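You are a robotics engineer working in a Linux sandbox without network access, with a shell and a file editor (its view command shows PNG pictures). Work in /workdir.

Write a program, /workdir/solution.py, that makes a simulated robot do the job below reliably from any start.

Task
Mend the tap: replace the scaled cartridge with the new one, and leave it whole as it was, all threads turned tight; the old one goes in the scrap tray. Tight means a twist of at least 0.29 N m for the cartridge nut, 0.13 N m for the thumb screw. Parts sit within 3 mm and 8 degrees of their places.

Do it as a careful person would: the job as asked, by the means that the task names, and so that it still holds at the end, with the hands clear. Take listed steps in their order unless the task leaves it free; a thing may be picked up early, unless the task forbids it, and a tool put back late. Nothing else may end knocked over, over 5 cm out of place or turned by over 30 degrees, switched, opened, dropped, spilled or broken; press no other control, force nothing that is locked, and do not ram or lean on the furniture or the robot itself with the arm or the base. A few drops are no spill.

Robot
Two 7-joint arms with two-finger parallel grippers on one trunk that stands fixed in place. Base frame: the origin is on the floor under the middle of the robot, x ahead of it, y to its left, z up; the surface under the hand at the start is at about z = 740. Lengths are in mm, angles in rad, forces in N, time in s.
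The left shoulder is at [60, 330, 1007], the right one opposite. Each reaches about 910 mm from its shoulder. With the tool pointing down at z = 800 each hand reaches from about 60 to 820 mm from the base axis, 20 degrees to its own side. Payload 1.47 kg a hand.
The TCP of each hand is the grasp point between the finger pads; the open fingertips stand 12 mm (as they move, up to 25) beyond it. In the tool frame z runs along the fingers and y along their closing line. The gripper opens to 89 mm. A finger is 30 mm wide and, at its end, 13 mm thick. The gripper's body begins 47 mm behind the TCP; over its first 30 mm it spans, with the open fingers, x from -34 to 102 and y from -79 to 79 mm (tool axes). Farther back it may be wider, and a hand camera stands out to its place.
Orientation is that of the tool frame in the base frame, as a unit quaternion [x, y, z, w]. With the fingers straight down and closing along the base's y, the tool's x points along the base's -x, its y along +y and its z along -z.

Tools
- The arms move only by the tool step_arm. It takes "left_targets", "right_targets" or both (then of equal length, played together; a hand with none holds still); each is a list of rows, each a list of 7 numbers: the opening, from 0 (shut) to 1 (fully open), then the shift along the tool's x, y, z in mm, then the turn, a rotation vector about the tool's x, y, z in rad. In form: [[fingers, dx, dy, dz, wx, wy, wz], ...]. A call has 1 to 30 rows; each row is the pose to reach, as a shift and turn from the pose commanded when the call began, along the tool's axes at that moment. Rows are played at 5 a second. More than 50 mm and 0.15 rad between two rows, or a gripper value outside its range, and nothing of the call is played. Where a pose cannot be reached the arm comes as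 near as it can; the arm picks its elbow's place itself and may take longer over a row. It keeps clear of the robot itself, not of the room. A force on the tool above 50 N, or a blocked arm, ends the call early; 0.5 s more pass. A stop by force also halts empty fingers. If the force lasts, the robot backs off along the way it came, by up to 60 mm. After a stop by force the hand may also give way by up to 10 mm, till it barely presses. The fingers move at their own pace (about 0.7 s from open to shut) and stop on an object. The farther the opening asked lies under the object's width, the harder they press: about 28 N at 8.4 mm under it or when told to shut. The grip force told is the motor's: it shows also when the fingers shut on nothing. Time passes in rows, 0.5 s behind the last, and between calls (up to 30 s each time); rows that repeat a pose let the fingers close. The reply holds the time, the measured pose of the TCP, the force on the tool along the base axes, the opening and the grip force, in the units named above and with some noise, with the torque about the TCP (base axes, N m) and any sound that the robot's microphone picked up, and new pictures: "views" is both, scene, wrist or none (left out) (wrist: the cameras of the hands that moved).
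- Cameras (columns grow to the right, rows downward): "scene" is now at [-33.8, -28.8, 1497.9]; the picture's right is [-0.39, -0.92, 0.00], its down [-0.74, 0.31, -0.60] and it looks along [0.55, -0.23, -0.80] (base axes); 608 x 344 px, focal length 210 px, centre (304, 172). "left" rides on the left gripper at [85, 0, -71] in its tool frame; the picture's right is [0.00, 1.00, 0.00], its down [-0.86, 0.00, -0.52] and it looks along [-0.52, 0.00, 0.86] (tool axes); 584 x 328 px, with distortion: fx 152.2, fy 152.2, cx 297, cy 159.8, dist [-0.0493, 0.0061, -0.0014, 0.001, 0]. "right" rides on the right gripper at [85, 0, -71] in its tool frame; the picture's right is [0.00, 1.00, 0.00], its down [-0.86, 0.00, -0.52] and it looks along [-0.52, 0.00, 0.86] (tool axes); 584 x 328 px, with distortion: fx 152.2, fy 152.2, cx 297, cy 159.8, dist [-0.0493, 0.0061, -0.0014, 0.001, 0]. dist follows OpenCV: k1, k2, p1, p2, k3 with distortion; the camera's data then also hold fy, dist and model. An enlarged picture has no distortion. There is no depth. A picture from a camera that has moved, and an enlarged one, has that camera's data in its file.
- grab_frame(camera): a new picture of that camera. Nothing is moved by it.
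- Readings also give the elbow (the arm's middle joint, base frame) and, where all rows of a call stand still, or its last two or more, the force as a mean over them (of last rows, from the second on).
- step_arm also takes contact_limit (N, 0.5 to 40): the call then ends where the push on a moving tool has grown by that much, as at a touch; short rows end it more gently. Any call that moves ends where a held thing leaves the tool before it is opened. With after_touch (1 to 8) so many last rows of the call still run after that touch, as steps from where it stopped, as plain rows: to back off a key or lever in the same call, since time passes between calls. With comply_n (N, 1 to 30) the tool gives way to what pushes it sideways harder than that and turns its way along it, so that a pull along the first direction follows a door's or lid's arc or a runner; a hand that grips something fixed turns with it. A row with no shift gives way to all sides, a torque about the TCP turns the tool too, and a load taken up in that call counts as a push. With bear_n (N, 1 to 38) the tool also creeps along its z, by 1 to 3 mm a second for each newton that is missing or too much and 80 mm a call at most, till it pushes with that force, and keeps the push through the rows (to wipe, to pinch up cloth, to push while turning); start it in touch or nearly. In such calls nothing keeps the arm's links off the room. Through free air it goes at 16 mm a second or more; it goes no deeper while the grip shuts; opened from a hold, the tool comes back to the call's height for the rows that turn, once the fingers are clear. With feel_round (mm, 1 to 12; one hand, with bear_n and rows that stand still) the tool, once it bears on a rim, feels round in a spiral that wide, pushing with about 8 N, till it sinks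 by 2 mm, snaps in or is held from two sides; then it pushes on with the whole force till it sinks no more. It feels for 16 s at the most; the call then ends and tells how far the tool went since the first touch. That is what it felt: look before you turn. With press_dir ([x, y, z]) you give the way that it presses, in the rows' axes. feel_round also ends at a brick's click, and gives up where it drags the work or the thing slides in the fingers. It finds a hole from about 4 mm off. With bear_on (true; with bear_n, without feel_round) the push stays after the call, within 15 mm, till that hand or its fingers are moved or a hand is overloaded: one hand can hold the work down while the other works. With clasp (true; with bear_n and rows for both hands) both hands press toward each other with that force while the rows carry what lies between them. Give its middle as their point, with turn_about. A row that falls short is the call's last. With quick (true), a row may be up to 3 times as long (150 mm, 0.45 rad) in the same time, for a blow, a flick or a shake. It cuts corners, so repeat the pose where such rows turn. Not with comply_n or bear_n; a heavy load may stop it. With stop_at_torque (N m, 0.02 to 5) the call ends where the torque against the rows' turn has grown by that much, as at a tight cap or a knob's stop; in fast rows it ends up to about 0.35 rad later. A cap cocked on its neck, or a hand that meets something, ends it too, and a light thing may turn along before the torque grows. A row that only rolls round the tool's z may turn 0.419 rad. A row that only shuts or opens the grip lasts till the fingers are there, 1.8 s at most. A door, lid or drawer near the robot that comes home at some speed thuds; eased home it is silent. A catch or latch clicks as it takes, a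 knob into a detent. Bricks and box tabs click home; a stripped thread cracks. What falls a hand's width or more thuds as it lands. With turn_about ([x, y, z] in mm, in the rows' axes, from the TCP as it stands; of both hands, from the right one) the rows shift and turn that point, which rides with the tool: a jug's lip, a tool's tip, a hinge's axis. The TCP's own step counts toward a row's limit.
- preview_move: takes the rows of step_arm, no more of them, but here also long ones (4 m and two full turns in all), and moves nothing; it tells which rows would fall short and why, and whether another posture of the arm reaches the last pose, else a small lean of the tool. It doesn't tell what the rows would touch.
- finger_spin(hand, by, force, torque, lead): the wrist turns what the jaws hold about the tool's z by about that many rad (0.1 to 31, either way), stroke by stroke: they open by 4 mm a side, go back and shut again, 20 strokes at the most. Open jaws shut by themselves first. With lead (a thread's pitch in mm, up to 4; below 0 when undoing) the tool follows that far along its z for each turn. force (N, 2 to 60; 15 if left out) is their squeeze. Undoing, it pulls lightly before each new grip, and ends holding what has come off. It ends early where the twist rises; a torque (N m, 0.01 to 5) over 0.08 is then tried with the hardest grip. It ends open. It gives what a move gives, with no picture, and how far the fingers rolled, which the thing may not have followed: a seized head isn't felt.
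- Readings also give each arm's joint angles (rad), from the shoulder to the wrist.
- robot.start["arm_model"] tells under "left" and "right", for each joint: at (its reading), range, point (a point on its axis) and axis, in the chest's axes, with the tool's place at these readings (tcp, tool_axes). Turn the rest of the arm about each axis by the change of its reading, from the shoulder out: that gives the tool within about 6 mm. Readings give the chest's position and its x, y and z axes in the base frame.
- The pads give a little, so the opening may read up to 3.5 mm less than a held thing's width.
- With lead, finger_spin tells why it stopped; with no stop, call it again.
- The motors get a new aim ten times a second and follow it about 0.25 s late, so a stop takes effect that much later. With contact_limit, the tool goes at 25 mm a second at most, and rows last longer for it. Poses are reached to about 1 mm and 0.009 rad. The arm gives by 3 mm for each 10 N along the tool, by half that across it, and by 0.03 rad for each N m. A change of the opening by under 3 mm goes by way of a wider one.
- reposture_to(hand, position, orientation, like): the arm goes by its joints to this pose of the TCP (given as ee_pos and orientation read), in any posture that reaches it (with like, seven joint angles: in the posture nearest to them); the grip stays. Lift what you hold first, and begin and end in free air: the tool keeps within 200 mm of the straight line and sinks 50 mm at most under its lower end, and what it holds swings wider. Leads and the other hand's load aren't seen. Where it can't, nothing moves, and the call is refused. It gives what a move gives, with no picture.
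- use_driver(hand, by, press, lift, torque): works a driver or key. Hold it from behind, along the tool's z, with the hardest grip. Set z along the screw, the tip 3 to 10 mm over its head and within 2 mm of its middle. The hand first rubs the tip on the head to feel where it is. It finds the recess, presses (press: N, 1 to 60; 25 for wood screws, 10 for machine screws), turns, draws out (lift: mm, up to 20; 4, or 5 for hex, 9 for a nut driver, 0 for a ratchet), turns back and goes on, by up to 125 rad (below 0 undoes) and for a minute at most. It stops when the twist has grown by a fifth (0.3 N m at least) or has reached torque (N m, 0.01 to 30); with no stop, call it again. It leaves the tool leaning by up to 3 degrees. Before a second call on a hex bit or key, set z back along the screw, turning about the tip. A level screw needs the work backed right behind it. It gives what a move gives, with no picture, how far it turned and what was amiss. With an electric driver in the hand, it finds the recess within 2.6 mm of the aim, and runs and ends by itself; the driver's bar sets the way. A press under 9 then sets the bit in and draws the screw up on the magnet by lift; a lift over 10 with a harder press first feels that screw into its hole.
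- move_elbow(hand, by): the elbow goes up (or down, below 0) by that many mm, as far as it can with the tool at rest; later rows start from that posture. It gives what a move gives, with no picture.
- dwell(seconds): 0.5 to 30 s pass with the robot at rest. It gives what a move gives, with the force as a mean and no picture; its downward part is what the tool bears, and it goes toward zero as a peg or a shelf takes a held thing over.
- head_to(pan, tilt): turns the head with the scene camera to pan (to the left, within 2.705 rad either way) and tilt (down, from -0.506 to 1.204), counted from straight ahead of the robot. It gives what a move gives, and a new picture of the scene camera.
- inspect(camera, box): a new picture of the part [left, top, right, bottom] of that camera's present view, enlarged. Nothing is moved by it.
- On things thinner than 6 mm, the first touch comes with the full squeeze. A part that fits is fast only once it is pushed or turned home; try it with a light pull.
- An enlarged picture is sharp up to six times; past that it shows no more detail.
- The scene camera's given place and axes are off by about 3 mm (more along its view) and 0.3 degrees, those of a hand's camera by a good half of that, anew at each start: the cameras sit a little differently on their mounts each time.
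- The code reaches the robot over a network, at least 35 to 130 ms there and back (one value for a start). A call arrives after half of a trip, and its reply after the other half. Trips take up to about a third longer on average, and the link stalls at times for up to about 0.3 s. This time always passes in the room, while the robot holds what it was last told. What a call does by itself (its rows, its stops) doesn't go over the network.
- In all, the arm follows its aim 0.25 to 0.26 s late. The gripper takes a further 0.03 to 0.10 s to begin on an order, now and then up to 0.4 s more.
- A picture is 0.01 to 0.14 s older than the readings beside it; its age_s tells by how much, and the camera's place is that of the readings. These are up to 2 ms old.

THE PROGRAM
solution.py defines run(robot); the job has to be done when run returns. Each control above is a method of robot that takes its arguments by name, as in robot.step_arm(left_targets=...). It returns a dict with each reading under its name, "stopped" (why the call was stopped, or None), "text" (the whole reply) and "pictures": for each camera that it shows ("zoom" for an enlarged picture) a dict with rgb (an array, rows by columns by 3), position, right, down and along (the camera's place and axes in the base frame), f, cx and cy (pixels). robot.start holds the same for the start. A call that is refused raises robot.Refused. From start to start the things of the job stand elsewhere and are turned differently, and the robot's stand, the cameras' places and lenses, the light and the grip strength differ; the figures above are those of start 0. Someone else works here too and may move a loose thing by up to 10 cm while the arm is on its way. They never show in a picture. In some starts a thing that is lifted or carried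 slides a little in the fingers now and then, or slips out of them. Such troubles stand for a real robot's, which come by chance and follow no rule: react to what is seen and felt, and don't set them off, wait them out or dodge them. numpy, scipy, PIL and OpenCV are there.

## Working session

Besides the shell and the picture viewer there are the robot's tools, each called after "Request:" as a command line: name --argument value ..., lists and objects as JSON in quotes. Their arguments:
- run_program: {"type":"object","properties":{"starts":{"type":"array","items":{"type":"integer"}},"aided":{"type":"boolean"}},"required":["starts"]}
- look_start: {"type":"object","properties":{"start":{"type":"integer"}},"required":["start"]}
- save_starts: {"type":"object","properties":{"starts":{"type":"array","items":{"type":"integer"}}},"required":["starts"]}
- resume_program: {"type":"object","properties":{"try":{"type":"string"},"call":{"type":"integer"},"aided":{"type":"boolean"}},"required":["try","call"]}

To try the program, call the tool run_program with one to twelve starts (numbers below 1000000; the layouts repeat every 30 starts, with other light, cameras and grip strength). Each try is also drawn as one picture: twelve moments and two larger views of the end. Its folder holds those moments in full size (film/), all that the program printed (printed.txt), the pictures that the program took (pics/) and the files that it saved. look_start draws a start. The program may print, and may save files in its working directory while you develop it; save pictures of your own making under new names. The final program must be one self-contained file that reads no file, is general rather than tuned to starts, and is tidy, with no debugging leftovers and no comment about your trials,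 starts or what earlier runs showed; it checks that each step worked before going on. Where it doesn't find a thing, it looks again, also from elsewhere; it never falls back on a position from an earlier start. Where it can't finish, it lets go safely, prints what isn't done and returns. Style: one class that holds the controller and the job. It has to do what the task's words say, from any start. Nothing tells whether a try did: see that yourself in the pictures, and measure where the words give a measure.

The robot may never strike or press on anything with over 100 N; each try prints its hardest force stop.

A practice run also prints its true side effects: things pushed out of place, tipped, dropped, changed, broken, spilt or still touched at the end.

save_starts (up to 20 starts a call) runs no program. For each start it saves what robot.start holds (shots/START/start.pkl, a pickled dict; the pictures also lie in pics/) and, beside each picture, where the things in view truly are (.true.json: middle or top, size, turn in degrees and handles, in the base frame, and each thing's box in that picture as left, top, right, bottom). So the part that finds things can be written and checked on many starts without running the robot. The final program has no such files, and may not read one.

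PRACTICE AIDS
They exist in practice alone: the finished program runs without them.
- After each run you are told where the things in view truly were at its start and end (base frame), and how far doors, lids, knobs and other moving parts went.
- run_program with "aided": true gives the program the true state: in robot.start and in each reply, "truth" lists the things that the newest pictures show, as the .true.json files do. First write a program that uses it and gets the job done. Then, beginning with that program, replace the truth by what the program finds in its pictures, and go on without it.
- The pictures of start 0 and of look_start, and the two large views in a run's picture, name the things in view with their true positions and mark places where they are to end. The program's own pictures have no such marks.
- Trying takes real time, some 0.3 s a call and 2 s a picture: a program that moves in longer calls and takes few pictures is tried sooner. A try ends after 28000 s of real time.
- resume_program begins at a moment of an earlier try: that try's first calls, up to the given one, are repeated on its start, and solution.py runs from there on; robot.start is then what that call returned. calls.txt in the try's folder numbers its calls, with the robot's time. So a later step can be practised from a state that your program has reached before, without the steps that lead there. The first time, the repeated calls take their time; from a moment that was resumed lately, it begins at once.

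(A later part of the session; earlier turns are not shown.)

Request:
run_program --starts '[142,143,144,145,146,147,148,149,150,151,152,153]' --aided true

```text
start 142: the program ran to its end; ended at 1167 s after 565 calls; force stops 0; side effects: none; picture: runs/039_start142/film.png
truly, at the start (base frame, mm): new cartridge middle [466.0, 87.0, 787.0], turned 119.0 degrees; tap lever middle [513.0, -100.0, 873.0], turned -90.0 degrees; cover dome middle [547.0, -100.0, 846.0], turned -90.0 degrees; thumb screw middle [547.0, -100.0, 881.0], turned -90.0 degrees; scrap top [607.0, -336.0, 744.0], turned -102.0 degrees; tap kit board middle [514.0, 183.0, 754.0], turned -109.0 degrees; mixer tap middle [512.0, -100.0, 790.0], turned -90.0 degrees; scrap tray middle [607.0, -336.0, 755.0], turned -102.0 degrees
truly, at the end (base frame, mm): new cartridge middle [545.0, -100.0, 848.0], turned -92.0 degrees; tap lever middle [513.0, -99.0, 873.0], turned -92.0 degrees; cover dome middle [547.0, -100.0, 846.0], turned -68.0 degrees; thumb screw middle [547.0, -100.0, 881.0], turned 87.0 degrees; scaled cartridge middle [604.0, -334.0, 777.0], turned -87.0 degrees; scrap top [607.0, -336.0, 744.0], turned -102.0 degrees; brown site box right front ear middle [372.0, 662.0, 741.0], turned to -0.0 degrees (shut 90.0, open 0.0); clip pack middle [462.0, 490.0, 749.0], turned -86.0 degrees; brown site box right inner wall middle [454.0, 599.0, 741.0], turned to 0.0 degrees (shut 90.0, open 0.0); brown site box right wall top middle [454.0, 628.0, 741.0], turned to 0.0 degrees (shut 90.0, open 0.0); brown site box right outer wall middle [454.0, 657.0, 741.0], turned to 0.0 degrees (shut 90.0, open 0.0); brown site box front wall middle [371.0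, 780.0, 741.0], turned to 0.0 degrees (shut 90.0, open 0.0); brown site box right back ear middle [535.0, 662.0, 741.0], turned to 0.0 degrees (shut 90.0, open 0.0); olive pack middle [572.0, 490.0, 749.0], turned -86.0 degrees
truly, parts that move: brown site box right front ear turns from 90 (shut) to 0 (open) degrees: -0 at the start, -0 to -0 on the way, -0 at the end; brown site box right inner wall turns from 90 (shut) to 0 (open) degrees: 0 at the start, 0 to 0 on the way, 0 at the end; brown site box right wall top turns from 90 (shut) to 0 (open) degrees: 0 at the start, 0 to 0 on the way, 0 at the end; brown site box right outer wall turns from 90 (shut) to 0 (open) degrees: 0 at the start, 0 to 0 on the way, 0 at the end; brown site box front wall turns from 90 (shut) to 0 (open) degrees: 0 at the start, 0 to 0 on the way, 0 at the end; brown site box right back ear turns from 90 (shut) to 0 (open) degrees: 0 at the start, 0 to 0 on the way, 0 at the end; brown site box right lid wing turns from 90 (shut) to 0 (open) degrees: 0 at the start, 0 to 0 on the way, 0 at the end; brown site box back wall turns from 90 (shut) to 0 (open) degrees: -0 at the start, -0 to -0 on the way, -0 at the end
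Trying to take off the cover dome: the cover dome slipped out of the fingers.
Trying to take off the cartridge nut: the cartridge nut slipped out of the fingers.
Trying to take off the cartridge nut: the cartridge nut slipped out of the fingers.
Trying to fit the cartridge nut: the cartridge nut slipped out of the fingers.
The tap is mended.
t 1166 cpu 246 pics 136

start 143: the program ran to its end; ended at 1486 s after 679 calls; force stops 0; side effects: none; picture: runs/039_start143/film.png
truly, at the start (base frame, mm): new cartridge middle [436.0, 253.0, 773.0], turned -140.0 degrees; tap lever middle [513.0, -100.0, 873.0], turned -90.0 degrees; cover dome middle [547.0, -100.0, 846.0], turned -90.0 degrees; thumb screw middle [547.0, -100.0, 881.0], turned -90.0 degrees; scrap top [567.0, -293.0, 744.0], turned -84.0 degrees; tap kit board middle [442.0, 120.0, 754.0], turned -99.0 degrees; mixer tap middle [512.0, -100.0, 790.0], turned -90.0 degrees
truly, at the end (base frame, mm): new cartridge middle [436.0, 253.0, 773.0], turned -140.0 degrees; tap lever middle [513.0, -100.0, 872.0], turned -90.0 degrees; cover dome middle [547.0, -100.0, 846.0], turned -90.0 degrees; thumb screw middle [654.0, 55.0, 752.0], turned 176.0 degrees; scrap top [567.0, -293.0, 744.0], turned -84.0 degrees; brown site box right front ear middle [372.0, 662.0, 741.0], turned to -0.0 degrees (shut 90.0, open 0.0); clip pack middle [462.0, 490.0, 749.0], turned -86.0 degrees; brown site box right inner wall middle [454.0, 599.0, 741.0], turned to 0.0 degrees (shut 90.0, open 0.0); brown site box right wall top middle [454.0, 628.0, 741.0], turned to 0.0 degrees (shut 90.0, open 0.0); brown site box right outer wall middle [454.0, 657.0, 741.0], turned to 0.0 degrees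 (shut 90.0, open 0.0); brown site box front wall middle [371.0, 780.0, 741.0], turned to 0.0 degrees (shut 90.0, open 0.0); brown site box right back ear middle [535.0, 662.0, 741.0], turned to 0.0 degrees (shut 90.0, open 0.0); olive pack middle [572.0, 490.0, 749.0], turned -86.0 degrees
truly, parts that move: brown site box right front ear turns from 90 (shut) to 0 (open) degrees: -0 at the start, -0 to -0 on the way, -0 at the end; brown site box right inner wall turns from 90 (shut) to 0 (open) degrees: 0 at the start, 0 to 0 on the way, 0 at the end; brown site box right wall top turns from 90 (shut) to 0 (open) degrees: 0 at the start, 0 to 0 on the way, 0 at the end; brown site box right outer wall turns from 90 (shut) to 0 (open) degrees: 0 at the start, 0 to 0 on the way, 0 at the end; brown site box front wall turns from 90 (shut) to 0 (open) degrees: 0 at the start, 0 to 0 on the way, 0 at the end; brown site box right back ear turns from 90 (shut) to 0 (open) degrees: 0 at the start, 0 to 0 on the way, 0 at the end; brown site box right lid wing turns from 90 (shut) to 0 (open) degrees: 0 at the start, 0 to 0 on the way, 0 at the end; brown site box back wall turns from 90 (shut) to 0 (open) degrees: -0 at the start, -0 to -0 on the way, -0 at the end
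Trying to take off the thumb screw: the thumb screw slipped out of the fingers.
Trying to take off the thumb screw: the thumb screw was not found.
Trying to take off the thumb screw: the thumb screw was not found.
Trying to take off the thumb screw: the thumb screw was not found.
Trying to take off the thumb screw: the thumb screw was not found.
Trying to take off the thumb screw: the thumb screw was not found.
Trying to take off the thumb screw: the thumb screw was not found.
Trying to take off the thumb screw: the thumb screw was not found.
Trying to take off the thumb screw: the thumb screw was not found.
Trying to take off the thumb screw: the thumb screw was not found.
Trying to take off the thumb screw: the thumb screw was not found.
Trying to take off the thumb screw: the thumb screw was not found.
Not done: take off the thumb screw; take off the lever; take off the cover dome; take off the cartridge nut; put the old cartridge in the scrap tray; fit the new cartridge; fit the cartridge nut; fit the cover dome; fit the lever; fasten the lever with the thumb screw.
t 1486 cpu 599 pics 387

start 144: the program ran to its end; ended at 2101 s after 907 calls; force stops 0; side effects: none; picture: runs/039_start144/film.png
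truly, at the start (base frame, mm): new cartridge middle [547.0, 147.0, 757.0], turned 12.0 degrees; tap lever middle [463.0, 50.0, 873.0], turned -90.0 degrees; cover dome middle [497.0, 50.0, 846.0], turned -90.0 degrees; thumb screw middle [497.0, 50.0, 881.0], turned -90.0 degrees; scrap top [531.0, -145.0, 744.0], turned -58.0 degrees; mixer tap middle [462.0, 50.0, 790.0], turned -90.0 degrees; tap kit board middle [474.0, 297.0, 754.0], turned -76.0 degrees; scrap tray middle [531.0, -145.0, 755.0], turned -58.0 degrees; tap leaflet middle [740.0, 118.0, 873.0], turned -93.0 degrees
truly, at the end (base frame, mm): new cartridge middle [496.0, 50.0, 848.0], turned -88.0 degrees; tap lever middle [462.0, 49.0, 872.0], turned -88.0 degrees; cover dome middle [497.0, 50.0, 846.0], turned 114.0 degrees; thumb screw middle [454.0, 219.0, 769.0], turned 71.0 degrees; scaled cartridge middle [532.0, -145.0, 777.0], turned -87.0 degrees; scrap top [534.0, -146.0, 744.0], turned -59.0 degrees; tap kit board middle [474.0, 297.0, 754.0], turned -76.0 degrees; mixer tap middle [462.0, 50.0, 790.0], turned -90.0 degrees; tap leaflet middle [740.0, 118.0, 873.0], turned -93.0 degrees
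truly, parts that move: brown site box right inner wall turns from 90 (shut) to 0 (open) degrees: 0 at the start, 0 to 0 on the way, 0 at the end; brown site box right wall top turns from 90 (shut) to 0 (open) degrees: 0 at the start, 0 to 0 on the way, 0 at the end; brown site box right front ear turns from 90 (shut) to 0 (open) degrees: -0 at the start, -0 to -0 on the way, -0 at the end; brown site box right outer wall turns from 90 (shut) to 0 (open) degrees: 0 at the start, 0 to 0 on the way, 0 at the end; brown site box right back ear turns from 90 (shut) to 0 (open) degrees: 0 at the start, 0 to 0 on the way, 0 at the end; brown site box right lid wing turns from 90 (shut) to 0 (open) degrees: 0 at the start, 0 to 0 on the way, 0 at the end
Trying to check the new cartridge: the new cartridge slipped out of the fingers.
Trying to take off the cover dome: the cover dome slipped out of the fingers.
CATCH nut 12.7
Trying to take off the cartridge nut: the cartridge nut slipped out of the fingers.
Trying to take off the cartridge nut: the cartridge nut slipped out of the fingers.
Trying to take off the cartridge nut: row 16 steps farther than a row can; nothing moved.
Trying to fit the cartridge nut: the cartridge nut does not go on.
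Trying to fit the cartridge nut: the cartridge nut does not go on.
Trying to fit the cartridge nut: the cartridge nut does not go on.
Trying to fit the cartridge nut: the cartridge nut does not go on.
Trying to fit the cartridge nut: the cartridge nut does not go on.
Trying to fit the cartridge nut: the cartridge nut does not go on.
Trying to fit the cartridge nut: the cartridge nut does not go on.
Trying to fit the cartridge nut: the cartridge nut slipped out of the fingers.
Trying to fit the cartridge nut: the cartridge nut slipped out of the fingers.
 stances, **guards)
  File "solution.py", line 844, in play
    stopped = self.call("step_arm", views="none", **targets, **guards)["stopped"]
              ~~~~~~~~~^^^^^^^^^^^^^^^^^^^^^^^^^^^^^^^^^^^^^^^^^^^^^^^
  File "solution.py", line 1961, in call
    if self.state['t']>G.limit: raise SystemError('too long')
                                ^^^^^^^^^^^^^^^^^^^^^^^^^^^^^
SystemError: too long

t 2101 cpu 373 pics 208

start 145: the program ran to its end; ended at 974 s after 513 calls; force stops 0; side effects: none; picture: runs/039_start145/film.png
truly, at the start (base frame, mm): new cartridge middle [404.0, 153.0, 787.0], turned -43.0 degrees; tap lever middle [413.0, -50.0, 873.0], turned -90.0 degrees; cover dome middle [447.0, -50.0, 846.0], turned -90.0 degrees; thumb screw middle [447.0, -50.0, 881.0], turned -90.0 degrees; scrap top [459.0, -266.0, 744.0], turned -78.0 degrees; scrap tray middle [459.0, -266.0, 755.0], turned -78.0 degrees; mixer tap middle [412.0, -50.0, 790.0], turned -90.0 degrees; tap kit board middle [392.0, 202.0, 754.0], turned -95.0 degrees; tap leaflet middle [659.0, -68.0, 873.0], turned -86.0 degrees
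truly, at the end (base frame, mm): new cartridge middle [404.0, 153.0, 787.0], turned -43.0 degrees; tap lever middle [413.0, -50.0, 872.0], turned -90.0 degrees; cover dome middle [447.0, -50.0, 846.0], turned -90.0 degrees; thumb screw middle [533.0, 482.0, 64.0], turned 75.0 degrees; scrap top [459.0, -266.0, 744.0], turned -78.0 degrees; clip pack middle [362.0, 540.0, 749.0], turned -86.0 degrees; brown site box right inner wall middle [354.0, 649.0, 741.0], turned to 0.0 degrees (shut 90.0, open 0.0); brown site box right wall top middle [354.0, 678.0, 741.0], turned to 0.0 degrees (shut 90.0, open 0.0); olive pack middle [472.0, 540.0, 749.0], turned -86.0 degrees; brown site box right front ear middle [272.0, 712.0, 741.0], turned to -0.0 degrees (shut 90.0, open 0.0); brown site box right outer wall middle [354.0, 707.0, 741.0], turned to 0.0 degrees (shut 90.0, open 0.0); brown site box right back ear middle [435.0, 712.0, 741.0], turned to 0.0 degrees (shut 90.0, open 0.0)
truly, parts that move: brown site box right inner wall turns from 90 (shut) to 0 (open) degrees: 0 at the start, 0 to 0 on the way, 0 at the end; brown site box right wall top turns from 90 (shut) to 0 (open) degrees: 0 at the start, 0 to 0 on the way, 0 at the end; brown site box right front ear turns from 90 (shut) to 0 (open) degrees: -0 at the start, -0 to -0 on the way, -0 at the end; brown site box right outer wall turns from 90 (shut) to 0 (open) degrees: 0 at the start, 0 to 0 on the way, 0 at the end; brown site box right back ear turns from 90 (shut) to 0 (open) degrees: 0 at the start, 0 to 0 on the way, 0 at the end; brown site box right lid wing turns from 90 (shut) to 0 (open) degrees: 0 at the start, 0 to 0 on the way, 0 at the end; brown site box tuck flap turns from 90 (shut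) to 0 (open) degrees: -0 at the start, -0 to -0 on the way, -0 at the end; brown site box lid turns from 90 (shut) to 0 (open) degrees: -0 at the start, -0 to -0 on the way, -0 at the end
Trying to take off the thumb screw: the thumb screw slipped out of the fingers.
Trying to take off the thumb screw: the thumb screw was not found.
Trying to take off the thumb screw: the thumb screw was not found.
Trying to take off the thumb screw: the thumb screw was not found.
Trying to take off the thumb screw: the thumb screw was not found.
Trying to take off the thumb screw: the thumb screw was not found.
Trying to take off the thumb screw: the thumb screw was not found.
Trying to take off the thumb screw: the thumb screw was not found.
Trying to take off the thumb screw: the thumb screw was not found.
Trying to take off the thumb screw: the thumb screw was not found.
Trying to take off the thumb screw: the thumb screw was not found.
Trying to take off the thumb screw: the thumb screw was not found.
Not done: take off the thumb screw; take off the lever; take off the cover dome; take off the cartridge nut; put the old cartridge in the scrap tray; fit the new cartridge; fit the cartridge nut; fit the cover dome; fit the lever; fasten the lever with the thumb screw.
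t 974 cpu 340 pics 288

start 146: the program ran to its end; ended at 1235 s after 552 calls; force stops 0; side effects: none; picture: runs/039_start146/film.png
truly, at the start (base frame, mm): new cartridge middle [536.0, 302.0, 773.0], turned 115.0 degrees; tap lever middle [413.0, 0.0, 873.0], turned -90.0 degrees; cover dome middle [447.0, 0.0, 846.0], turned -90.0 degrees; thumb screw middle [447.0, 0.0, 881.0], turned -90.0 degrees; scrap top [461.0, -163.0, 744.0], turned -101.0 degrees; mixer tap middle [412.0, 0.0, 790.0], turned -90.0 degrees; scrap tray middle [461.0, -163.0, 755.0], turned -101.0 degrees; tap kit board middle [393.0, 283.0, 754.0], turned -84.0 degrees; tap leaflet middle [691.0, 1.0, 873.0], turned -88.0 degrees
truly, at the end (base frame, mm): new cartridge middle [446.0, 0.0, 848.0], turned -90.0 degrees; tap lever middle [413.0, 0.0, 873.0], turned -90.0 degrees; cover dome middle [447.0, 0.0, 846.0], turned -90.0 degrees; thumb screw middle [447.0, 0.0, 881.0], turned 147.0 degrees; scaled cartridge middle [462.0, -165.0, 777.0], turned -85.0 degrees; scrap top [461.0, -163.0, 744.0], turned -101.0 degrees; clip pack middle [362.0, 590.0, 749.0], turned -86.0 degrees; brown site box right inner wall middle [354.0, 699.0, 741.0], turned to 0.0 degrees (shut 90.0, open 0.0); olive pack middle [472.0, 590.0, 749.0], turned -86.0 degrees; brown site box right wall top middle [354.0, 728.0, 741.0], turned to 0.0 degrees (shut 90.0, open 0.0); brown site box right front ear middle [272.0, 762.0, 741.0], turned to -0.0 degrees (shut 90.0, open 0.0); brown site box right outer wall middle [354.0, 757.0, 741.0], turned to 0.0 degrees (shut 90.0, open 0.0); brown site box right back ear middle [435.0, 762.0, 741.0], turned to 0.0 degrees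 (shut 90.0, open 0.0)
truly, parts that move: brown site box right inner wall turns from 90 (shut) to 0 (open) degrees: 0 at the start, 0 to 0 on the way, 0 at the end; brown site box right wall top turns from 90 (shut) to 0 (open) degrees: 0 at the start, 0 to 0 on the way, 0 at the end; brown site box right outer wall turns from 90 (shut) to 0 (open) degrees: 0 at the start, 0 to 0 on the way, 0 at the end; brown site box right front ear turns from 90 (shut) to 0 (open) degrees: -0 at the start, -0 to -0 on the way, -0 at the end; brown site box right back ear turns from 90 (shut) to 0 (open) degrees: 0 at the start, 0 to 0 on the way, 0 at the end; brown site box right lid wing turns from 90 (shut) to 0 (open) degrees: 0 at the start, 0 to 0 on the way, 0 at the end
CATCH lever 0.3
Trying to take off the lever: the lever slipped out of the fingers.
Trying to take off the lever: the lever slipped out of the fingers.
Trying to fit the new cartridge: the new cartridge slipped out of the fingers.
Trying to fit the cartridge nut: the cartridge nut slipped out of the fingers.
Trying to fit the cartridge nut: the cartridge nut slipped out of the fingers.
Trying to fit the cartridge nut: the cartridge nut slipped out of the fingers.
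The tap is mended.
t 1234 cpu 319 pics 136

start 147: the program ran to its end; ended at 920 s after 456 calls; force stops 0; side effects: none; picture: runs/039_start147/film.png
truly, at the start (base frame, mm): new cartridge middle [520.0, 234.0, 787.0], turned -104.0 degrees; tap lever middle [513.0, -50.0, 873.0], turned -90.0 degrees; cover dome middle [547.0, -50.0, 846.0], turned -90.0 degrees; thumb screw middle [547.0, -50.0, 881.0], turned -90.0 degrees; scrap top [585.0, -226.0, 744.0], turned -96.0 degrees; mixer tap middle [512.0, -50.0, 790.0], turned -90.0 degrees; scrap tray middle [585.0, -226.0, 755.0], turned -96.0 degrees; tap kit board middle [512.0, 181.0, 754.0], turned -82.0 degrees
truly, at the end (base frame, mm): new cartridge middle [546.0, -50.0, 848.0], turned -90.0 degrees; tap lever middle [513.0, -51.0, 873.0], turned -89.0 degrees; cover dome middle [547.0, -50.0, 846.0], turned -90.0 degrees; thumb screw middle [547.0, -50.0, 881.0], turned 117.0 degrees; scaled cartridge middle [586.0, -226.0, 777.0], turned -100.0 degrees; scrap top [585.0, -226.0, 744.0], turned -96.0 degrees; clip pack middle [462.0, 540.0, 749.0], turned -86.0 degrees; brown site box right front ear middle [372.0, 712.0, 741.0], turned to -0.0 degrees (shut 90.0, open 0.0); brown site box right inner wall middle [454.0, 649.0, 741.0], turned to 0.0 degrees (shut 90.0, open 0.0); brown site box right wall top middle [454.0, 678.0, 741.0], turned to 0.0 degrees (shut 90.0, open 0.0); brown site box right outer wall middle [454.0, 707.0, 741.0], turned to 0.0 degrees (shut 90.0, open 0.0); olive pack middle [572.0, 540.0, 749.0], turned -86.0 degrees
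truly, parts that move: brown site box right front ear turns from 90 (shut) to 0 (open) degrees: -0 at the start, -0 to -0 on the way, -0 at the end; brown site box right inner wall turns from 90 (shut) to 0 (open) degrees: 0 at the start, 0 to 0 on the way, 0 at the end; brown site box right wall top turns from 90 (shut) to 0 (open) degrees: 0 at the start, 0 to 0 on the way, 0 at the end; brown site box right outer wall turns from 90 (shut) to 0 (open) degrees: 0 at the start, 0 to 0 on the way, 0 at the end
CATCH lever 0.0
Trying to take off the lever: the lever slipped out of the fingers.
CATCH dome 8.8
Trying to take off the cover dome: the cover dome slipped out of the fingers.
Trying to put the old cartridge in the scrap tray: the old cartridge slipped out of the fingers.
Trying to fit the new cartridge: the new cartridge slipped out of the fingers.
The tap is mended.
t 920 cpu 171 pics 97

start 148: the program ran to its end; ended at 987 s after 516 calls; force stops 0; side effects: none; picture: runs/039_start148/film.png
truly, at the start (base frame, mm): new cartridge middle [461.0, 379.0, 787.0], turned 18.0 degrees; tap lever middle [513.0, 100.0, 873.0], turned -90.0 degrees; cover dome middle [547.0, 100.0, 846.0], turned -90.0 degrees; thumb screw middle [547.0, 100.0, 881.0], turned -90.0 degrees; scrap top [583.0, -155.0, 744.0], turned -115.0 degrees; tap kit board middle [492.0, 340.0, 754.0], turned -98.0 degrees; mixer tap middle [512.0, 100.0, 790.0], turned -90.0 degrees; scrap tray middle [583.0, -155.0, 755.0], turned -115.0 degrees
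truly, at the end (base frame, mm): new cartridge middle [373.0, -187.0, 773.0], turned 47.0 degrees; tap lever middle [478.0, -32.0, 747.0], turned -108.0 degrees; cartridge nut middle [442.0, -200.0, 751.0], turned -59.0 degrees; cover dome middle [436.0, 30.0, 758.0], turned -86.0 degrees; scaled cartridge middle [585.0, -153.0, 761.0], turned -102.0 degrees; scrap top [584.0, -155.0, 744.0], turned -115.0 degrees; scrap tray middle [584.0, -155.0, 755.0], turned -115.0 degrees; mixer tap middle [512.0, 100.0, 790.0], turned -90.0 degrees; beaded copper tee middle [393.0, -834.0, 769.0], turned -90.0 degrees
truly, parts that move: brown site box right inner wall turns from 90 (shut) to 0 (open) degrees: 0 at the start, 0 to 0 on the way, 0 at the end; brown site box right wall top turns from 90 (shut) to 0 (open) degrees: 0 at the start, 0 to 0 on the way, 0 at the end
Trying to take off the thumb screw: the thumb screw slipped out of the fingers.
Trying to take off the cover dome: the cover dome slipped out of the fingers.
Trying to take off the cartridge nut: the cartridge nut slipped out of the fingers.
CATCH nut 0.0
Trying to take off the cartridge nut: the cartridge nut slipped out of the fingers.
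Trying to put the old cartridge in the scrap tray: the old cartridge slipped out of the fingers.
Trying to fit the new cartridge: the new cartridge slipped out of the fingers.
Trying to fit the new cartridge: the left arm does not reach.
Trying to fit the new cartridge: the left arm does not reach.
Trying to fit the new cartridge: the left arm does not reach.
Trying to fit the new cartridge: the left arm does not reach.
Trying to fit the new cartridge: the left arm does not reach.
Trying to fit the new cartridge: the left arm does not reach.
Trying to fit the new cartridge: the left arm does not reach.
Trying to fit the new cartridge: the left arm does not reach.
Trying to fit the new cartridge: the left arm does not reach.
Trying to fit the new cartridge: the left arm does not reach.
Trying to fit the new cartridge: the left arm does not reach.
Not done: fit the new cartridge; fit the cartridge nut; fit the cover dome; fit the lever; fasten the lever with the thumb screw.
t 987 cpu 264 pics 146

start 149: the program ran to its end; ended at 821 s after 414 calls; force stops 0; side effects: none; picture: runs/039_start149/film.png
truly, at the start (base frame, mm): new cartridge middle [461.0, 379.0, 787.0], turned 103.0 degrees; tap lever middle [413.0, 100.0, 873.0], turned -90.0 degrees; cover dome middle [447.0, 100.0, 846.0], turned -90.0 degrees; thumb screw middle [447.0, 100.0, 881.0], turned -90.0 degrees; scrap top [469.0, -124.0, 744.0], turned -59.0 degrees; scrap tray middle [469.0, -124.0, 755.0], turned -59.0 degrees; mixer tap middle [412.0, 100.0, 790.0], turned -90.0 degrees; tap kit board middle [426.0, 345.0, 754.0], turned -77.0 degrees; tap leaflet middle [675.0, 148.0, 873.0], turned -91.0 degrees
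truly, at the end (base frame, mm): new cartridge middle [446.0, 101.0, 848.0], turned -90.0 degrees; tap lever middle [413.0, 100.0, 873.0], turned -90.0 degrees; cover dome middle [447.0, 100.0, 846.0], turned 44.0 degrees; thumb screw middle [447.0, 100.0, 881.0], turned -167.0 degrees; scaled cartridge middle [470.0, -124.0, 777.0], turned -79.0 degrees; scrap top [469.0, -124.0, 744.0], turned -59.0 degrees; clip pack middle [362.0, 690.0, 749.0], turned -86.0 degrees; olive pack middle [472.0, 690.0, 749.0], turned -86.0 degrees; tap kit board middle [426.0, 345.0, 754.0], turned -77.0 degrees; beaded copper tee middle [294.0, -834.0, 769.0], turned -90.0 degrees; beaded copper tee middle [377.0, -834.0, 769.0], turned -90.0 degrees; brown site box right inner wall middle [354.0, 799.0, 741.0], turned to 0.0 degrees (shut 90.0, open 0.0)
truly, parts that move: brown site box right inner wall turns from 90 (shut) to 0 (open) degrees: 0 at the start, 0 to 0 on the way, 0 at the end; brown site box right wall top turns from 90 (shut) to 0 (open) degrees: 0 at the start, 0 to 0 on the way, 0 at the end
CATCH nut 0.1
Trying to take off the cartridge nut: the cartridge nut slipped out of the fingers.
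The tap is mended.
t 821 cpu 143 pics 87

start 150: the program ran to its end; ended at 1084 s after 529 calls; force stops 0; side effects: none; picture: runs/039_start150/film.png
truly, at the start (base frame, mm): new cartridge middle [517.0, 54.0, 787.0], turned -41.0 degrees; tap lever middle [513.0, -100.0, 873.0], turned -90.0 degrees; cover dome middle [547.0, -100.0, 846.0], turned -90.0 degrees; thumb screw middle [547.0, -100.0, 881.0], turned -90.0 degrees; scrap top [562.0, -363.0, 744.0], turned -105.0 degrees; tap kit board middle [527.0, 136.0, 754.0], turned -100.0 degrees; mixer tap middle [512.0, -100.0, 790.0], turned -90.0 degrees
truly, at the end (base frame, mm): new cartridge middle [545.0, -100.0, 848.0], turned -89.0 degrees; tap lever middle [513.0, -101.0, 873.0], turned -87.0 degrees; cover dome middle [547.0, -100.0, 846.0], turned 58.0 degrees; thumb screw middle [547.0, -100.0, 881.0], turned -17.0 degrees; scaled cartridge middle [560.0, -365.0, 777.0], turned -88.0 degrees; scrap top [562.0, -363.0, 744.0], turned -105.0 degrees; brown site box right front ear middle [373.0, 662.0, 741.0], turned to -0.0 degrees (shut 90.0, open 0.0); clip pack middle [462.0, 490.0, 749.0], turned -86.0 degrees; brown site box right inner wall middle [454.0, 599.0, 741.0], turned to 0.0 degrees (shut 90.0, open 0.0); brown site box right wall top middle [454.0, 628.0, 741.0], turned to 0.0 degrees (shut 90.0, open 0.0); brown site box right outer wall middle [454.0, 657.0, 741.0], turned to 0.0 degrees (shut 90.0, open 0.0); brown site box front wall middle [371.0, 780.0, 741.0], turned to 0.0 degrees (shut 90.0, open 0.0); brown site box right back ear middle [535.0, 662.0, 741.0], turned to 0.0 degrees (shut 90.0, open 0.0); olive pack middle [572.0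, 490.0, 749.0], turned -86.0 degrees
truly, parts that move: brown site box right front ear turns from 90 (shut) to 0 (open) degrees: -0 at the start, -0 to -0 on the way, -0 at the end; brown site box right inner wall turns from 90 (shut) to 0 (open) degrees: 0 at the start, 0 to 0 on the way, 0 at the end; brown site box right wall top turns from 90 (shut) to 0 (open) degrees: 0 at the start, 0 to 0 on the way, 0 at the end; brown site box right outer wall turns from 90 (shut) to 0 (open) degrees: 0 at the start, 0 to 0 on the way, 0 at the end; brown site box front wall turns from 90 (shut) to 0 (open) degrees: 0 at the start, 0 to 0 on the way, 0 at the end; brown site box right back ear turns from 90 (shut) to 0 (open) degrees: 0 at the start, 0 to 0 on the way, 0 at the end
CATCH nut 12.4
Trying to take off the cartridge nut: the cartridge nut slipped out of the fingers.
Trying to fit the cartridge nut: the cartridge nut slipped out of the fingers.
Trying to fit the cover dome: the cover dome slipped out of the fingers.
Trying to fasten the lever with the thumb screw: the thumb screw slipped out of the fingers.
Trying to fasten the lever with the thumb screw: the fingers had no room at the thumb screw.
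The tap is mended.
t 1084 cpu 234 pics 123

start 151: the program ran to its end; ended at 989 s after 500 calls; force stops 0; side effects: none; picture: runs/039_start151/film.png
truly, at the start (base frame, mm): new cartridge middle [623.0, 206.0, 787.0], turned -179.0 degrees; tap lever middle [613.0, -50.0, 873.0], turned -90.0 degrees; cover dome middle [647.0, -50.0, 846.0], turned -90.0 degrees; thumb screw middle [647.0, -50.0, 881.0], turned -90.0 degrees; scrap top [671.0, -237.0, 744.0], turned -107.0 degrees; tap kit board middle [605.0, 182.0, 754.0], turned -60.0 degrees
truly, at the end (base frame, mm): new cartridge middle [623.0, 206.0, 787.0], turned -179.0 degrees; tap lever middle [463.0, 42.0, 747.0], turned -93.0 degrees; cartridge nut middle [597.0, -50.0, 821.0], turned 20.0 degrees; cover dome middle [496.0, -140.0, 758.0], turned -87.0 degrees; thumb screw middle [610.0, 101.0, 769.0], turned 33.0 degrees; scaled cartridge middle [646.0, -50.0, 848.0], turned -87.0 degrees; scrap top [671.0, -237.0, 744.0], turned -107.0 degrees; brown site box right front ear middle [473.0, 712.0, 741.0], turned to -0.0 degrees (shut 90.0, open 0.0); clip pack middle [562.0, 540.0, 749.0], turned -86.0 degrees
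truly, parts that move: brown site box right front ear turns from 90 (shut) to 0 (open) degrees: -0 at the start, -0 to -0 on the way, -0 at the end; brown site box right inner wall turns from 90 (shut) to 0 (open) degrees: 0 at the start, 0 to 0 on the way, 0 at the end
CATCH dome 8.9
Trying to take off the cover dome: the cover dome slipped out of the fingers.
CATCH nut 12.0
Trying to take off the cartridge nut: the cartridge nut slipped out of the fingers.
Trying to take off the cartridge nut: the cartridge nut slipped out of the fingers.
Trying to take off the cartridge nut: the cartridge nut was not found.
Trying to take off the cartridge nut: the cartridge nut was not found.
Trying to take off the cartridge nut: the cartridge nut was not found.
Trying to take off the cartridge nut: the cartridge nut was not found.
Trying to take off the cartridge nut: the cartridge nut was not found.
Trying to take off the cartridge nut: the cartridge nut was not found.
Trying to take off the cartridge nut: the cartridge nut was not found.
Trying to take off the cartridge nut: the cartridge nut was not found.
Trying to take off the cartridge nut: the cartridge nut was not found.
Trying to take off the cartridge nut: the cartridge nut was not found.
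Not done: take off the cartridge nut; put the old cartridge in the scrap tray; fit the new cartridge; fit the cartridge nut; fit the cover dome; fit the lever; fasten the lever with the thumb screw.
t 989 cpu 297 pics 215

start 152: the program ran to its end; ended at 590 s after 210 calls; force stops 0; side effects: none; picture: runs/039_start152/film.png
truly, at the start (base frame, mm): new cartridge middle [312.0, 196.0, 773.0], turned 42.0 degrees; tap lever middle [413.0, 50.0, 873.0], turned -90.0 degrees; cover dome middle [447.0, 50.0, 846.0], turned -90.0 degrees; thumb screw middle [447.0, 50.0, 881.0], turned -90.0 degrees; scrap top [461.0, -140.0, 744.0], turned -104.0 degrees; mixer tap middle [412.0, 50.0, 790.0], turned -90.0 degrees; tap kit board middle [343.0, 322.0, 754.0], turned -102.0 degrees; tap leaflet middle [654.0, -3.0, 873.0], turned -85.0 degrees; scrap tray middle [461.0, -140.0, 755.0], turned -104.0 degrees
truly, at the end (base frame, mm): new cartridge middle [312.0, 196.0, 773.0], turned 42.0 degrees; tap lever middle [413.0, 50.0, 872.0], turned -90.0 degrees; cover dome middle [447.0, 50.0, 846.0], turned -90.0 degrees; thumb screw middle [427.0, 116.0, 768.0], turned 95.0 degrees; scrap top [461.0, -140.0, 744.0], turned -104.0 degrees; clip pack middle [362.0, 640.0, 749.0], turned -86.0 degrees; olive pack middle [472.0, 640.0, 749.0], turned -86.0 degrees; brown site box right inner wall middle [354.0, 749.0, 741.0], turned to 0.0 degrees (shut 90.0, open 0.0); tap kit board middle [343.0, 322.0, 754.0], turned -102.0 degrees; brown site box right wall top middle [354.0, 778.0, 741.0], turned to 0.0 degrees (shut 90.0, open 0.0); brown site box right outer wall middle [354.0, 807.0, 741.0], turned to 0.0 degrees (shut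 90.0, open 0.0); brown site box right front ear middle [273.0, 812.0, 741.0], turned to -0.0 degrees (shut 90.0, open 0.0)
truly, parts that move: brown site box right inner wall turns from 90 (shut) to 0 (open) degrees: 0 at the start, 0 to 0 on the way, 0 at the end; brown site box right wall top turns from 90 (shut) to 0 (open) degrees: 0 at the start, 0 to 0 on the way, 0 at the end; brown site box right outer wall turns from 90 (shut) to 0 (open) degrees: 0 at the start, 0 to 0 on the way, 0 at the end; brown site box right front ear turns from 90 (shut) to 0 (open) degrees: -0 at the start, -0 to -0 on the way, -0 at the end
Trying to take off the thumb screw: the thumb screw slipped out of the fingers.
Trying to take off the thumb screw: the fingers had no room at the thumb screw.
Trying to take off the thumb screw: the fingers had no room at the thumb screw.
Trying to take off the thumb screw: the fingers had no room at the thumb screw.
Trying to take off the thumb screw: the fingers had no room at the thumb screw.
Trying to take off the thumb screw: the fingers had no room at the thumb screw.
Trying to take off the thumb screw: the fingers had no room at the thumb screw.
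Trying to take off the thumb screw: the fingers had no room at the thumb screw.
Trying to take off the thumb screw: the fingers had no room at the thumb screw.
Trying to take off the thumb screw: the fingers had no room at the thumb screw.
Trying to take off the thumb screw: the fingers had no room at the thumb screw.
Trying to take off the thumb screw: the fingers had no room at the thumb screw.
Not done: take off the thumb screw; take off the lever; take off the cover dome; take off the cartridge nut; put the old cartridge in the scrap tray; fit the new cartridge; fit the cartridge nut; fit the cover dome; fit the lever; fasten the lever with the thumb screw.
t 590 cpu 231 pics 52

start 153: the program ran to its end; ended at 1311 s after 617 calls; force stops 0; side effects: none; picture: runs/039_start153/film.png
truly, at the start (base frame, mm): new cartridge middle [602.0, 245.0, 787.0], turned 38.0 degrees; tap lever middle [563.0, 0.0, 873.0], turned -90.0 degrees; cover dome middle [597.0, 0.0, 846.0], turned -90.0 degrees; thumb screw middle [597.0, 0.0, 881.0], turned -90.0 degrees; scrap top [664.0, -163.0, 744.0], turned -97.0 degrees; tap kit board middle [521.0, 268.0, 754.0], turned -112.0 degrees; mixer tap middle [562.0, 0.0, 790.0], turned -90.0 degrees
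truly, at the end (base frame, mm): new cartridge middle [596.0, 0.0, 848.0], turned -86.0 degrees; tap lever middle [563.0, -2.0, 873.0], turned -86.0 degrees; cover dome middle [597.0, 0.0, 846.0], turned 1.0 degrees; thumb screw middle [597.0, 0.0, 881.0], turned 48.0 degrees; scaled cartridge middle [663.0, -164.0, 777.0], turned -26.0 degrees; scrap top [664.0, -163.0, 744.0], turned -97.0 degrees; clip pack middle [512.0, 590.0, 749.0], turned -86.0 degrees; brown site box right front ear middle [422.0, 762.0, 741.0], turned to -0.0 degrees (shut 90.0, open 0.0); brown site box right inner wall middle [504.0, 699.0, 741.0], turned to 0.0 degrees (shut 90.0, open 0.0); brown site box right wall top middle [504.0, 728.0, 741.0], turned to 0.0 degrees (shut 90.0, open 0.0)
truly, parts that move: brown site box right front ear turns from 90 (shut) to 0 (open) degrees: -0 at the start, -0 to -0 on the way, -0 at the end; brown site box right inner wall turns from 90 (shut) to 0 (open) degrees: 0 at the start, 0 to 0 on the way, 0 at the end; brown site box right wall top turns from 90 (shut) to 0 (open) degrees: 0 at the start, 0 to 0 on the way, 0 at the end
Trying to take off the lever: the lever slipped out of the fingers.
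CATCH dome 8.9
Trying to take off the cover dome: the cover dome slipped out of the fingers.
Trying to take off the cover dome: the cover dome was not found.
Trying to take off the cover dome: the cover dome slipped out of the fingers.
CATCH nut 10.2
Trying to take off the cartridge nut: the cartridge nut slipped out of the fingers.
Trying to put the old cartridge in the scrap tray: the old cartridge slipped out of the fingers.
Trying to fit the cartridge nut: the cartridge nut slipped out of the fingers.
Trying to fasten the lever with the thumb screw: the thumb screw slipped out of the fingers.
The tap is mended.
t 1310 cpu 343 pics 159
```

```bash
cd /workdir && cat dev/lg.sh; grep -n "DROP" runs/039_start143/log.txt; W=210 dev/lg.sh 039_start143 150 330 ' \. ' | head -70
```

```text
#!/bin/bash
# lg.sh run from to [grep -v pattern]
awk -v a=$2 -v b=$3 '$1>=a && $1<=b' /workdir/runs/$1/log.txt | sed -e 's/the force on the tool changed by as much as was asked.*/TOUCH/' -e "s/{'contact_limit': \([0-9.]*\)}/cl\1/" -e 's/stopped in row \([0-9]*\) ([a-z]* hand):/r\1/' -e 's/ tilt / t/' -e 's/ age 0//' -e 's/  */ /g' -e 's/\[ /[/g' -e "s/left hand out of reach, approached as far as the arm can/OOR/" | grep -v "${4:-^$}" | cut -c1-${W:-190}
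132: 177    DROP screw from [508.6 -34.9 907.8] to [654.0, 55.0, 752.0] tilt 180 tap [547.  -99.8 740.5]
 172 > lift l
 173 > park l
 173 > put_in_socket l
 177 DROP screw from [508.6 -34.9 907.8] to [654.0, 55.0, 752.0] t180 tap [547. -99.8 740.5]
 177 ! put_in_socket RuntimeError('the thumb screw slipped out of the fingers')
 177 ! park RuntimeError('the thumb screw slipped out of the fingers')
 177 ! set_aside RuntimeError('the thumb screw slipped out of the fingers')
 177 > make_safe l
 181 > locate l screw
 181 > watch_tap l
 185 spot body [v24] 5 [([547.1 -99.5 740.5] ln0.00 x-3.14 z1.03) 0.66] 0.2s
 185 spot body [v24] 5 [([549.3 -102.7 740.5] ln0.00 x3.09 z2.89) 0.39] 0.1s
 185 spot body [v24] 5 [([550.4 -100.5 740.5] ln0.00 x-3.08 z0.45) 0.35] 0.1s
 185 spot body [v24] 5 [([549. -102.8 740.5] ln0.00 x2.93 z0.70) 0.24] 0.1s
 185 > examine l screw ([547. -99.8 871.1] ln0.00 x3.14 z0.47)
 188 spot screw [v25] 1 [([555.4 -95.6 871.1] ln0.00 x3.14 z3.09) 0.19] ERR[-98.6 -150.6 131.6] t0/180 dyaw 93 0.4s
 188 spot screw [v25] 134 [([555. -101.5 874. ] ln1.05 x1.59 z1.60) 0.21] ERR[-99.2 -145.7 128.2] t60/180 dyaw 4 1.4s
 188 < examine [([555. -101.5 874. ] ln1.05 x1.59 z1.60) 0.21] ERR[-99.2 -145.7 128.2] t60/180 dyaw 4
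 188 > unwind l
 201 spot screw [v27] 67 [([650.4 54.5 765.5] ln3.12 x-3.14 z2.70) 0.66] ERR[-3.8 -0.4 1. ] t179/180 dyaw 94 0.9s
 201 spot screw [v28] 67 [([757.1 -81.4 740.5] ln0.00 x0.00 z0.00) 0.00] ERR[103.1 -136.4 1. ] t0/180 dyaw -86 0.6s
 201 spot screw [v29] 67 [([679.9 -51.3 763.5] ln2.27 x0.04 z-3.08) 0.20] ERR[16.3 -106.9 3.5] t129/180 dyaw -83 0.9s
 201 spot screw [v30] 67 [([677.9 -21.5 763.6] ln2.27 x0.04 z-3.08) 0.18] ERR[14.4 -77.1 3.5] t130/180 dyaw -83 0.8s
 201 spot screw [v31] 67 [([787.4 -196.8 740.5] ln0.00 x0.00 z0.00) 0.00] ERR[133.4 -251.8 1. ] t0/180 dyaw -86 0.5s
 201 > examine l screw ([650.4 54.5 765.5] ln3.12 x-3.14 z2.70)
 210 spot screw [v32] 1 [([654.1 55.3 765.5] ln3.12 x-3.14 z2.72) 0.74] ERR[-0.1 0.4 1. ] t178/180 dyaw 94 0.3s
 210 spot screw [v32] 67 [([654.3 55.3 765.5] ln3.11 x-3.14 z2.89) 0.74] ERR[-0.1 0.4 1. ] t178/180 dyaw 94 0.7s
 215 any screw [v33 v32] [([653.9 55.3 765.3] ln3.14 x-3.14 z-3.12) 0.64] ERR[-0.2 0.3 0.8] t179/180 dyaw 94 4.2s
 215 < examine [([653.9 55.3 765.3] ln3.14 x-3.14 z-3.12) 0.00] ERR[-0.2 0.3 0.8] t179/180 dyaw 94
 223 spot screw [v35] 134 [([544.5 -149.8 767.3] ln1.61 x-1.07 z2.08) 0.15] ERR[-115.5 -193.8 14.8] t92/180 dyaw -147 2.1s
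 223 spot screw [v36] 134 [([358.4 44.7 752.4] ln1.62 x1.33 z-1.70) 0.15] ERR[-297.2 -22.7 -0.2] t92/180 dyaw -10 1.5s
 223 spot screw [v37] 134 [([479.5 -75. 766.2] ln1.55 x-1.53 z-1.56) 0.19] ERR[-174.4 -142.5 14.4] t88/180 dyaw -173 1.8s
 223 spot screw [v38] 67 [([654. 54.1 765.5] ln3.10 x3.14 z1.34) 0.55] ERR[0.2 -0.4 1. ] t177/180 dyaw 93 1.0s
 223 spot screw [v39] 134 [([465.8 -165.1 766.4] ln1.56 x0.63 z0.63) 0.11] ERR[-178.1 -212.8 14.5] t89/180 dyaw -50 1.8s
 223 > examine l screw ([654. 54.1 765.5] ln3.10 x3.14 z1.34)
 236 spot screw [v40] 1 [([653.6 54.3 765.5] ln3.10 x3.12 z1.17) 0.65] ERR[-0.2 -0.2 1. ] t177/180 dyaw 92 0.4s
 236 spot screw [v40] 67 [([653.8 54.9 765.5] ln3.13 x3.14 z0.35) 0.69] ERR[-0.1 -0.1 1. ] t179/180 dyaw 93 0.9s
 241 any screw [v41 v40] [([653.6 54.6 764.8] ln3.14 x3.14 z1.26) 0.60] ERR[-0.3 -0.3 0.3] t179/180 dyaw 93 5.5s
 241 < examine [([653.6 54.6 764.8] ln3.14 x3.14 z1.26) 0.00] ERR[-0.3 -0.3 0.3] t179/180 dyaw 93
 252 spot screw [v43] 67 [([651.3 54.9 765.5] ln3.13 x3.14 z-2.88) 0.62] ERR[-2.9 -0.2 1. ] t179/180 dyaw 93 1.0s
 252 spot screw [v44] 67 [([481.6 -60.2 758.7] ln1.07 x1.77 z1.72) 0.11] ERR[-174.1 -104.4 12.7] t61/180 dyaw 15 0.8s
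 252 spot screw [v45] 134 [([482.8 -11.3 744.3] ln1.11 x-1.56 z-1.55) 0.16] ERR[-171. -77.4 -2.1] t63/180 dyaw -175 1.5s
 252 spot screw [v46] 134 [([448.8 -33.9 743.9] ln1.08 x-0.02 z-0.03) 0.08] ERR[-194.2 -89.3 -2.2] t61/180 dyaw -87 1.6s
 252 spot screw [v47] 67 [([519.4 -95.7 756.9] ln0.52 x1.28 z1.30) 0.23] ERR[-133. -144.8 15.7] t29/180 dyaw -12 1.1s
 252 > examine l screw ([651.3 54.9 765.5] ln3.13 x3.14 z-2.88)
 263 spot screw [v48] 1 [([654. 55.5 765.5] ln3.13 x-3.14 z-2.88) 0.63] ERR[-0.1 0.4 1. ] t179/180 dyaw 94 0.4s
 263 spot screw [v48] 67 [([653.5 54.9 765.5] ln3.11 x3.14 z1.06) 0.64] ERR[-0.4 0.2 1. ] t178/180 dyaw 93 0.9s
 269 any screw [v49 v48] [([653.9 55.3 765.9] ln3.13 x3.14 z-2.70) 0.64] ERR[-0.2 0.2 1.4] t179/180 dyaw 93 5.0s
 269 < examine [([653.9 55.3 765.9] ln3.13 x3.14 z-2.70) 0.00] ERR[-0.2 0.2 1.4] t179/180 dyaw 93
 284 spot screw [v51] 67 [([685.4 -66.6 763.1] ln2.24 x0.03 z-3.08) 0.16] ERR[21.6 -122.1 3.4] t128/180 dyaw -84 1.2s
 284 spot screw [v52] 134 [([469.2 -156.9 756.7] ln0.50 x-0.58 z-0.51) 0.14] ERR[-179.6 -214.8 15.7] t28/180 dyaw -119 1.6s
 284 spot screw [v53] 67 [([686.8 -88.7 763.1] ln2.24 x0.03 z-3.08) 0.16] ERR[23. -144.3 3.4] t128/180 dyaw -84 1.1s
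 284 spot screw [v54] 67 [([714.1 -151.4 740.5] ln0.00 x0.00 z0.00) 0.00] ERR[60.1 -206.4 1. ] t0/180 dyaw -86 0.8s
 284 spot screw [v55] 67 [([361. -572.8 751.5] ln1.57 x-3.14 z-3.14) 0.16] ERR[-305.5 -627.8 -0.5] t89/180 dyaw 94 1.0s
 284 ! locate RuntimeError('the thumb screw was not found')
 284 > make_safe r
 293 > locate r screw
 293 > watch_tap r
 302 spot body [v56] 5 [([547.2 -99.7 740.5] ln0.00 x-3.14 z0.63) 0.67] 0.2s
 302 spot body [v56] 5 [([549.5 -100.3 740.5] ln0.00 x3.08 z0.51) 0.31] 0.1s
 302 spot body [v56] 5 [([546. -98.6 740.5] ln0.00 x-3.10 z0.08) 0.32] 0.1s
 302 spot body [v56] 5 [([545.4 -99.4 740.5] ln0.00 x3.09 z0.72) 0.28] 0.1s
 302 > examine l screw ([547. -99.8 871.1] ln0.00 x3.14 z0.47)
 305 spot screw [v57] 1 [([553.4 -97. 871.1] ln0.00 x3.14 z-1.69) 0.19] ERR[-100.6 -152. 131.6] t0/180 dyaw 93 0.4s
 305 spot screw [v57] 134 [([556. -108.8 885.2] ln1.04 x1.57 z1.58) 0.23] ERR[-98. -153.1 139.6] t59/180 dyaw 4 1.5s
 305 < examine [([556. -108.8 885.2] ln1.04 x1.57 z1.58) 0.23] ERR[-98. -153.1 139.6] t59/180 dyaw 4
 311 spot screw [v59] 67 [([650. 55.7 765.5] ln3.09 x-3.14 z-1.49) 0.59] ERR[-4. 0.2 1. ] t177/180 dyaw 94 1.1s
 311 spot screw [v60] 67 [([323.3 -12. 752.5] ln1.62 x0.01 z3.14) 0.24] ERR[-343.2 -67. -0.2] t92/180 dyaw -85 0.8s
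 311 spot screw [v61] 67 [([323.2 -33.1 752.5] ln1.62 x-0.02 z3.13) 0.23] ERR[-343.2 -87.9 -0.2] t92/180 dyaw -87 0.8s
 311 spot screw [v62] 67 [([343.4 -91.9 751.6] ln1.57 x0.65 z-2.48) 0.01] ERR[-320.5 -154.6 -0.5] t90/180 dyaw -48 0.8s
```

```bash
cd /workdir && grep -n "DROP" runs/039_start148/log.txt; grep -n "does not reach" runs/039_start148/log.txt | head -3
```

```text
122: 181    DROP screw from [444.  274.7 786.5] to [444.0, 274.0, 769.0] tilt 0 tap [546.8 100.2 740.4]
212: 264   DROP dome from [401.3  37.2 831.3] to [436.0, 30.0, 758.0] tilt 0 tap [546.8 100.2 740.4]
289: 380   DROP nut from [556.7  94.5 903.9] to [547.0, 100.0, 847.0] tilt 0 tap [546.8 100.2 740.4]
416: 515     DROP old from [546.2  24.6 863.3] to [624.0, 3.0, 757.0] tilt 90 tap [546.8 100.2 740.4]
533: 679   DROP new from [481.  342.9 816.5] to [377.0, 388.0, 757.0] tilt 90 tap [546.8 100.2 740.4]
589: 750  ! park RuntimeError('the left arm does not reach')
590: 750 ! put_on RuntimeError('the left arm does not reach')
596: 752  ! park RuntimeError('the left arm does not reach')
```

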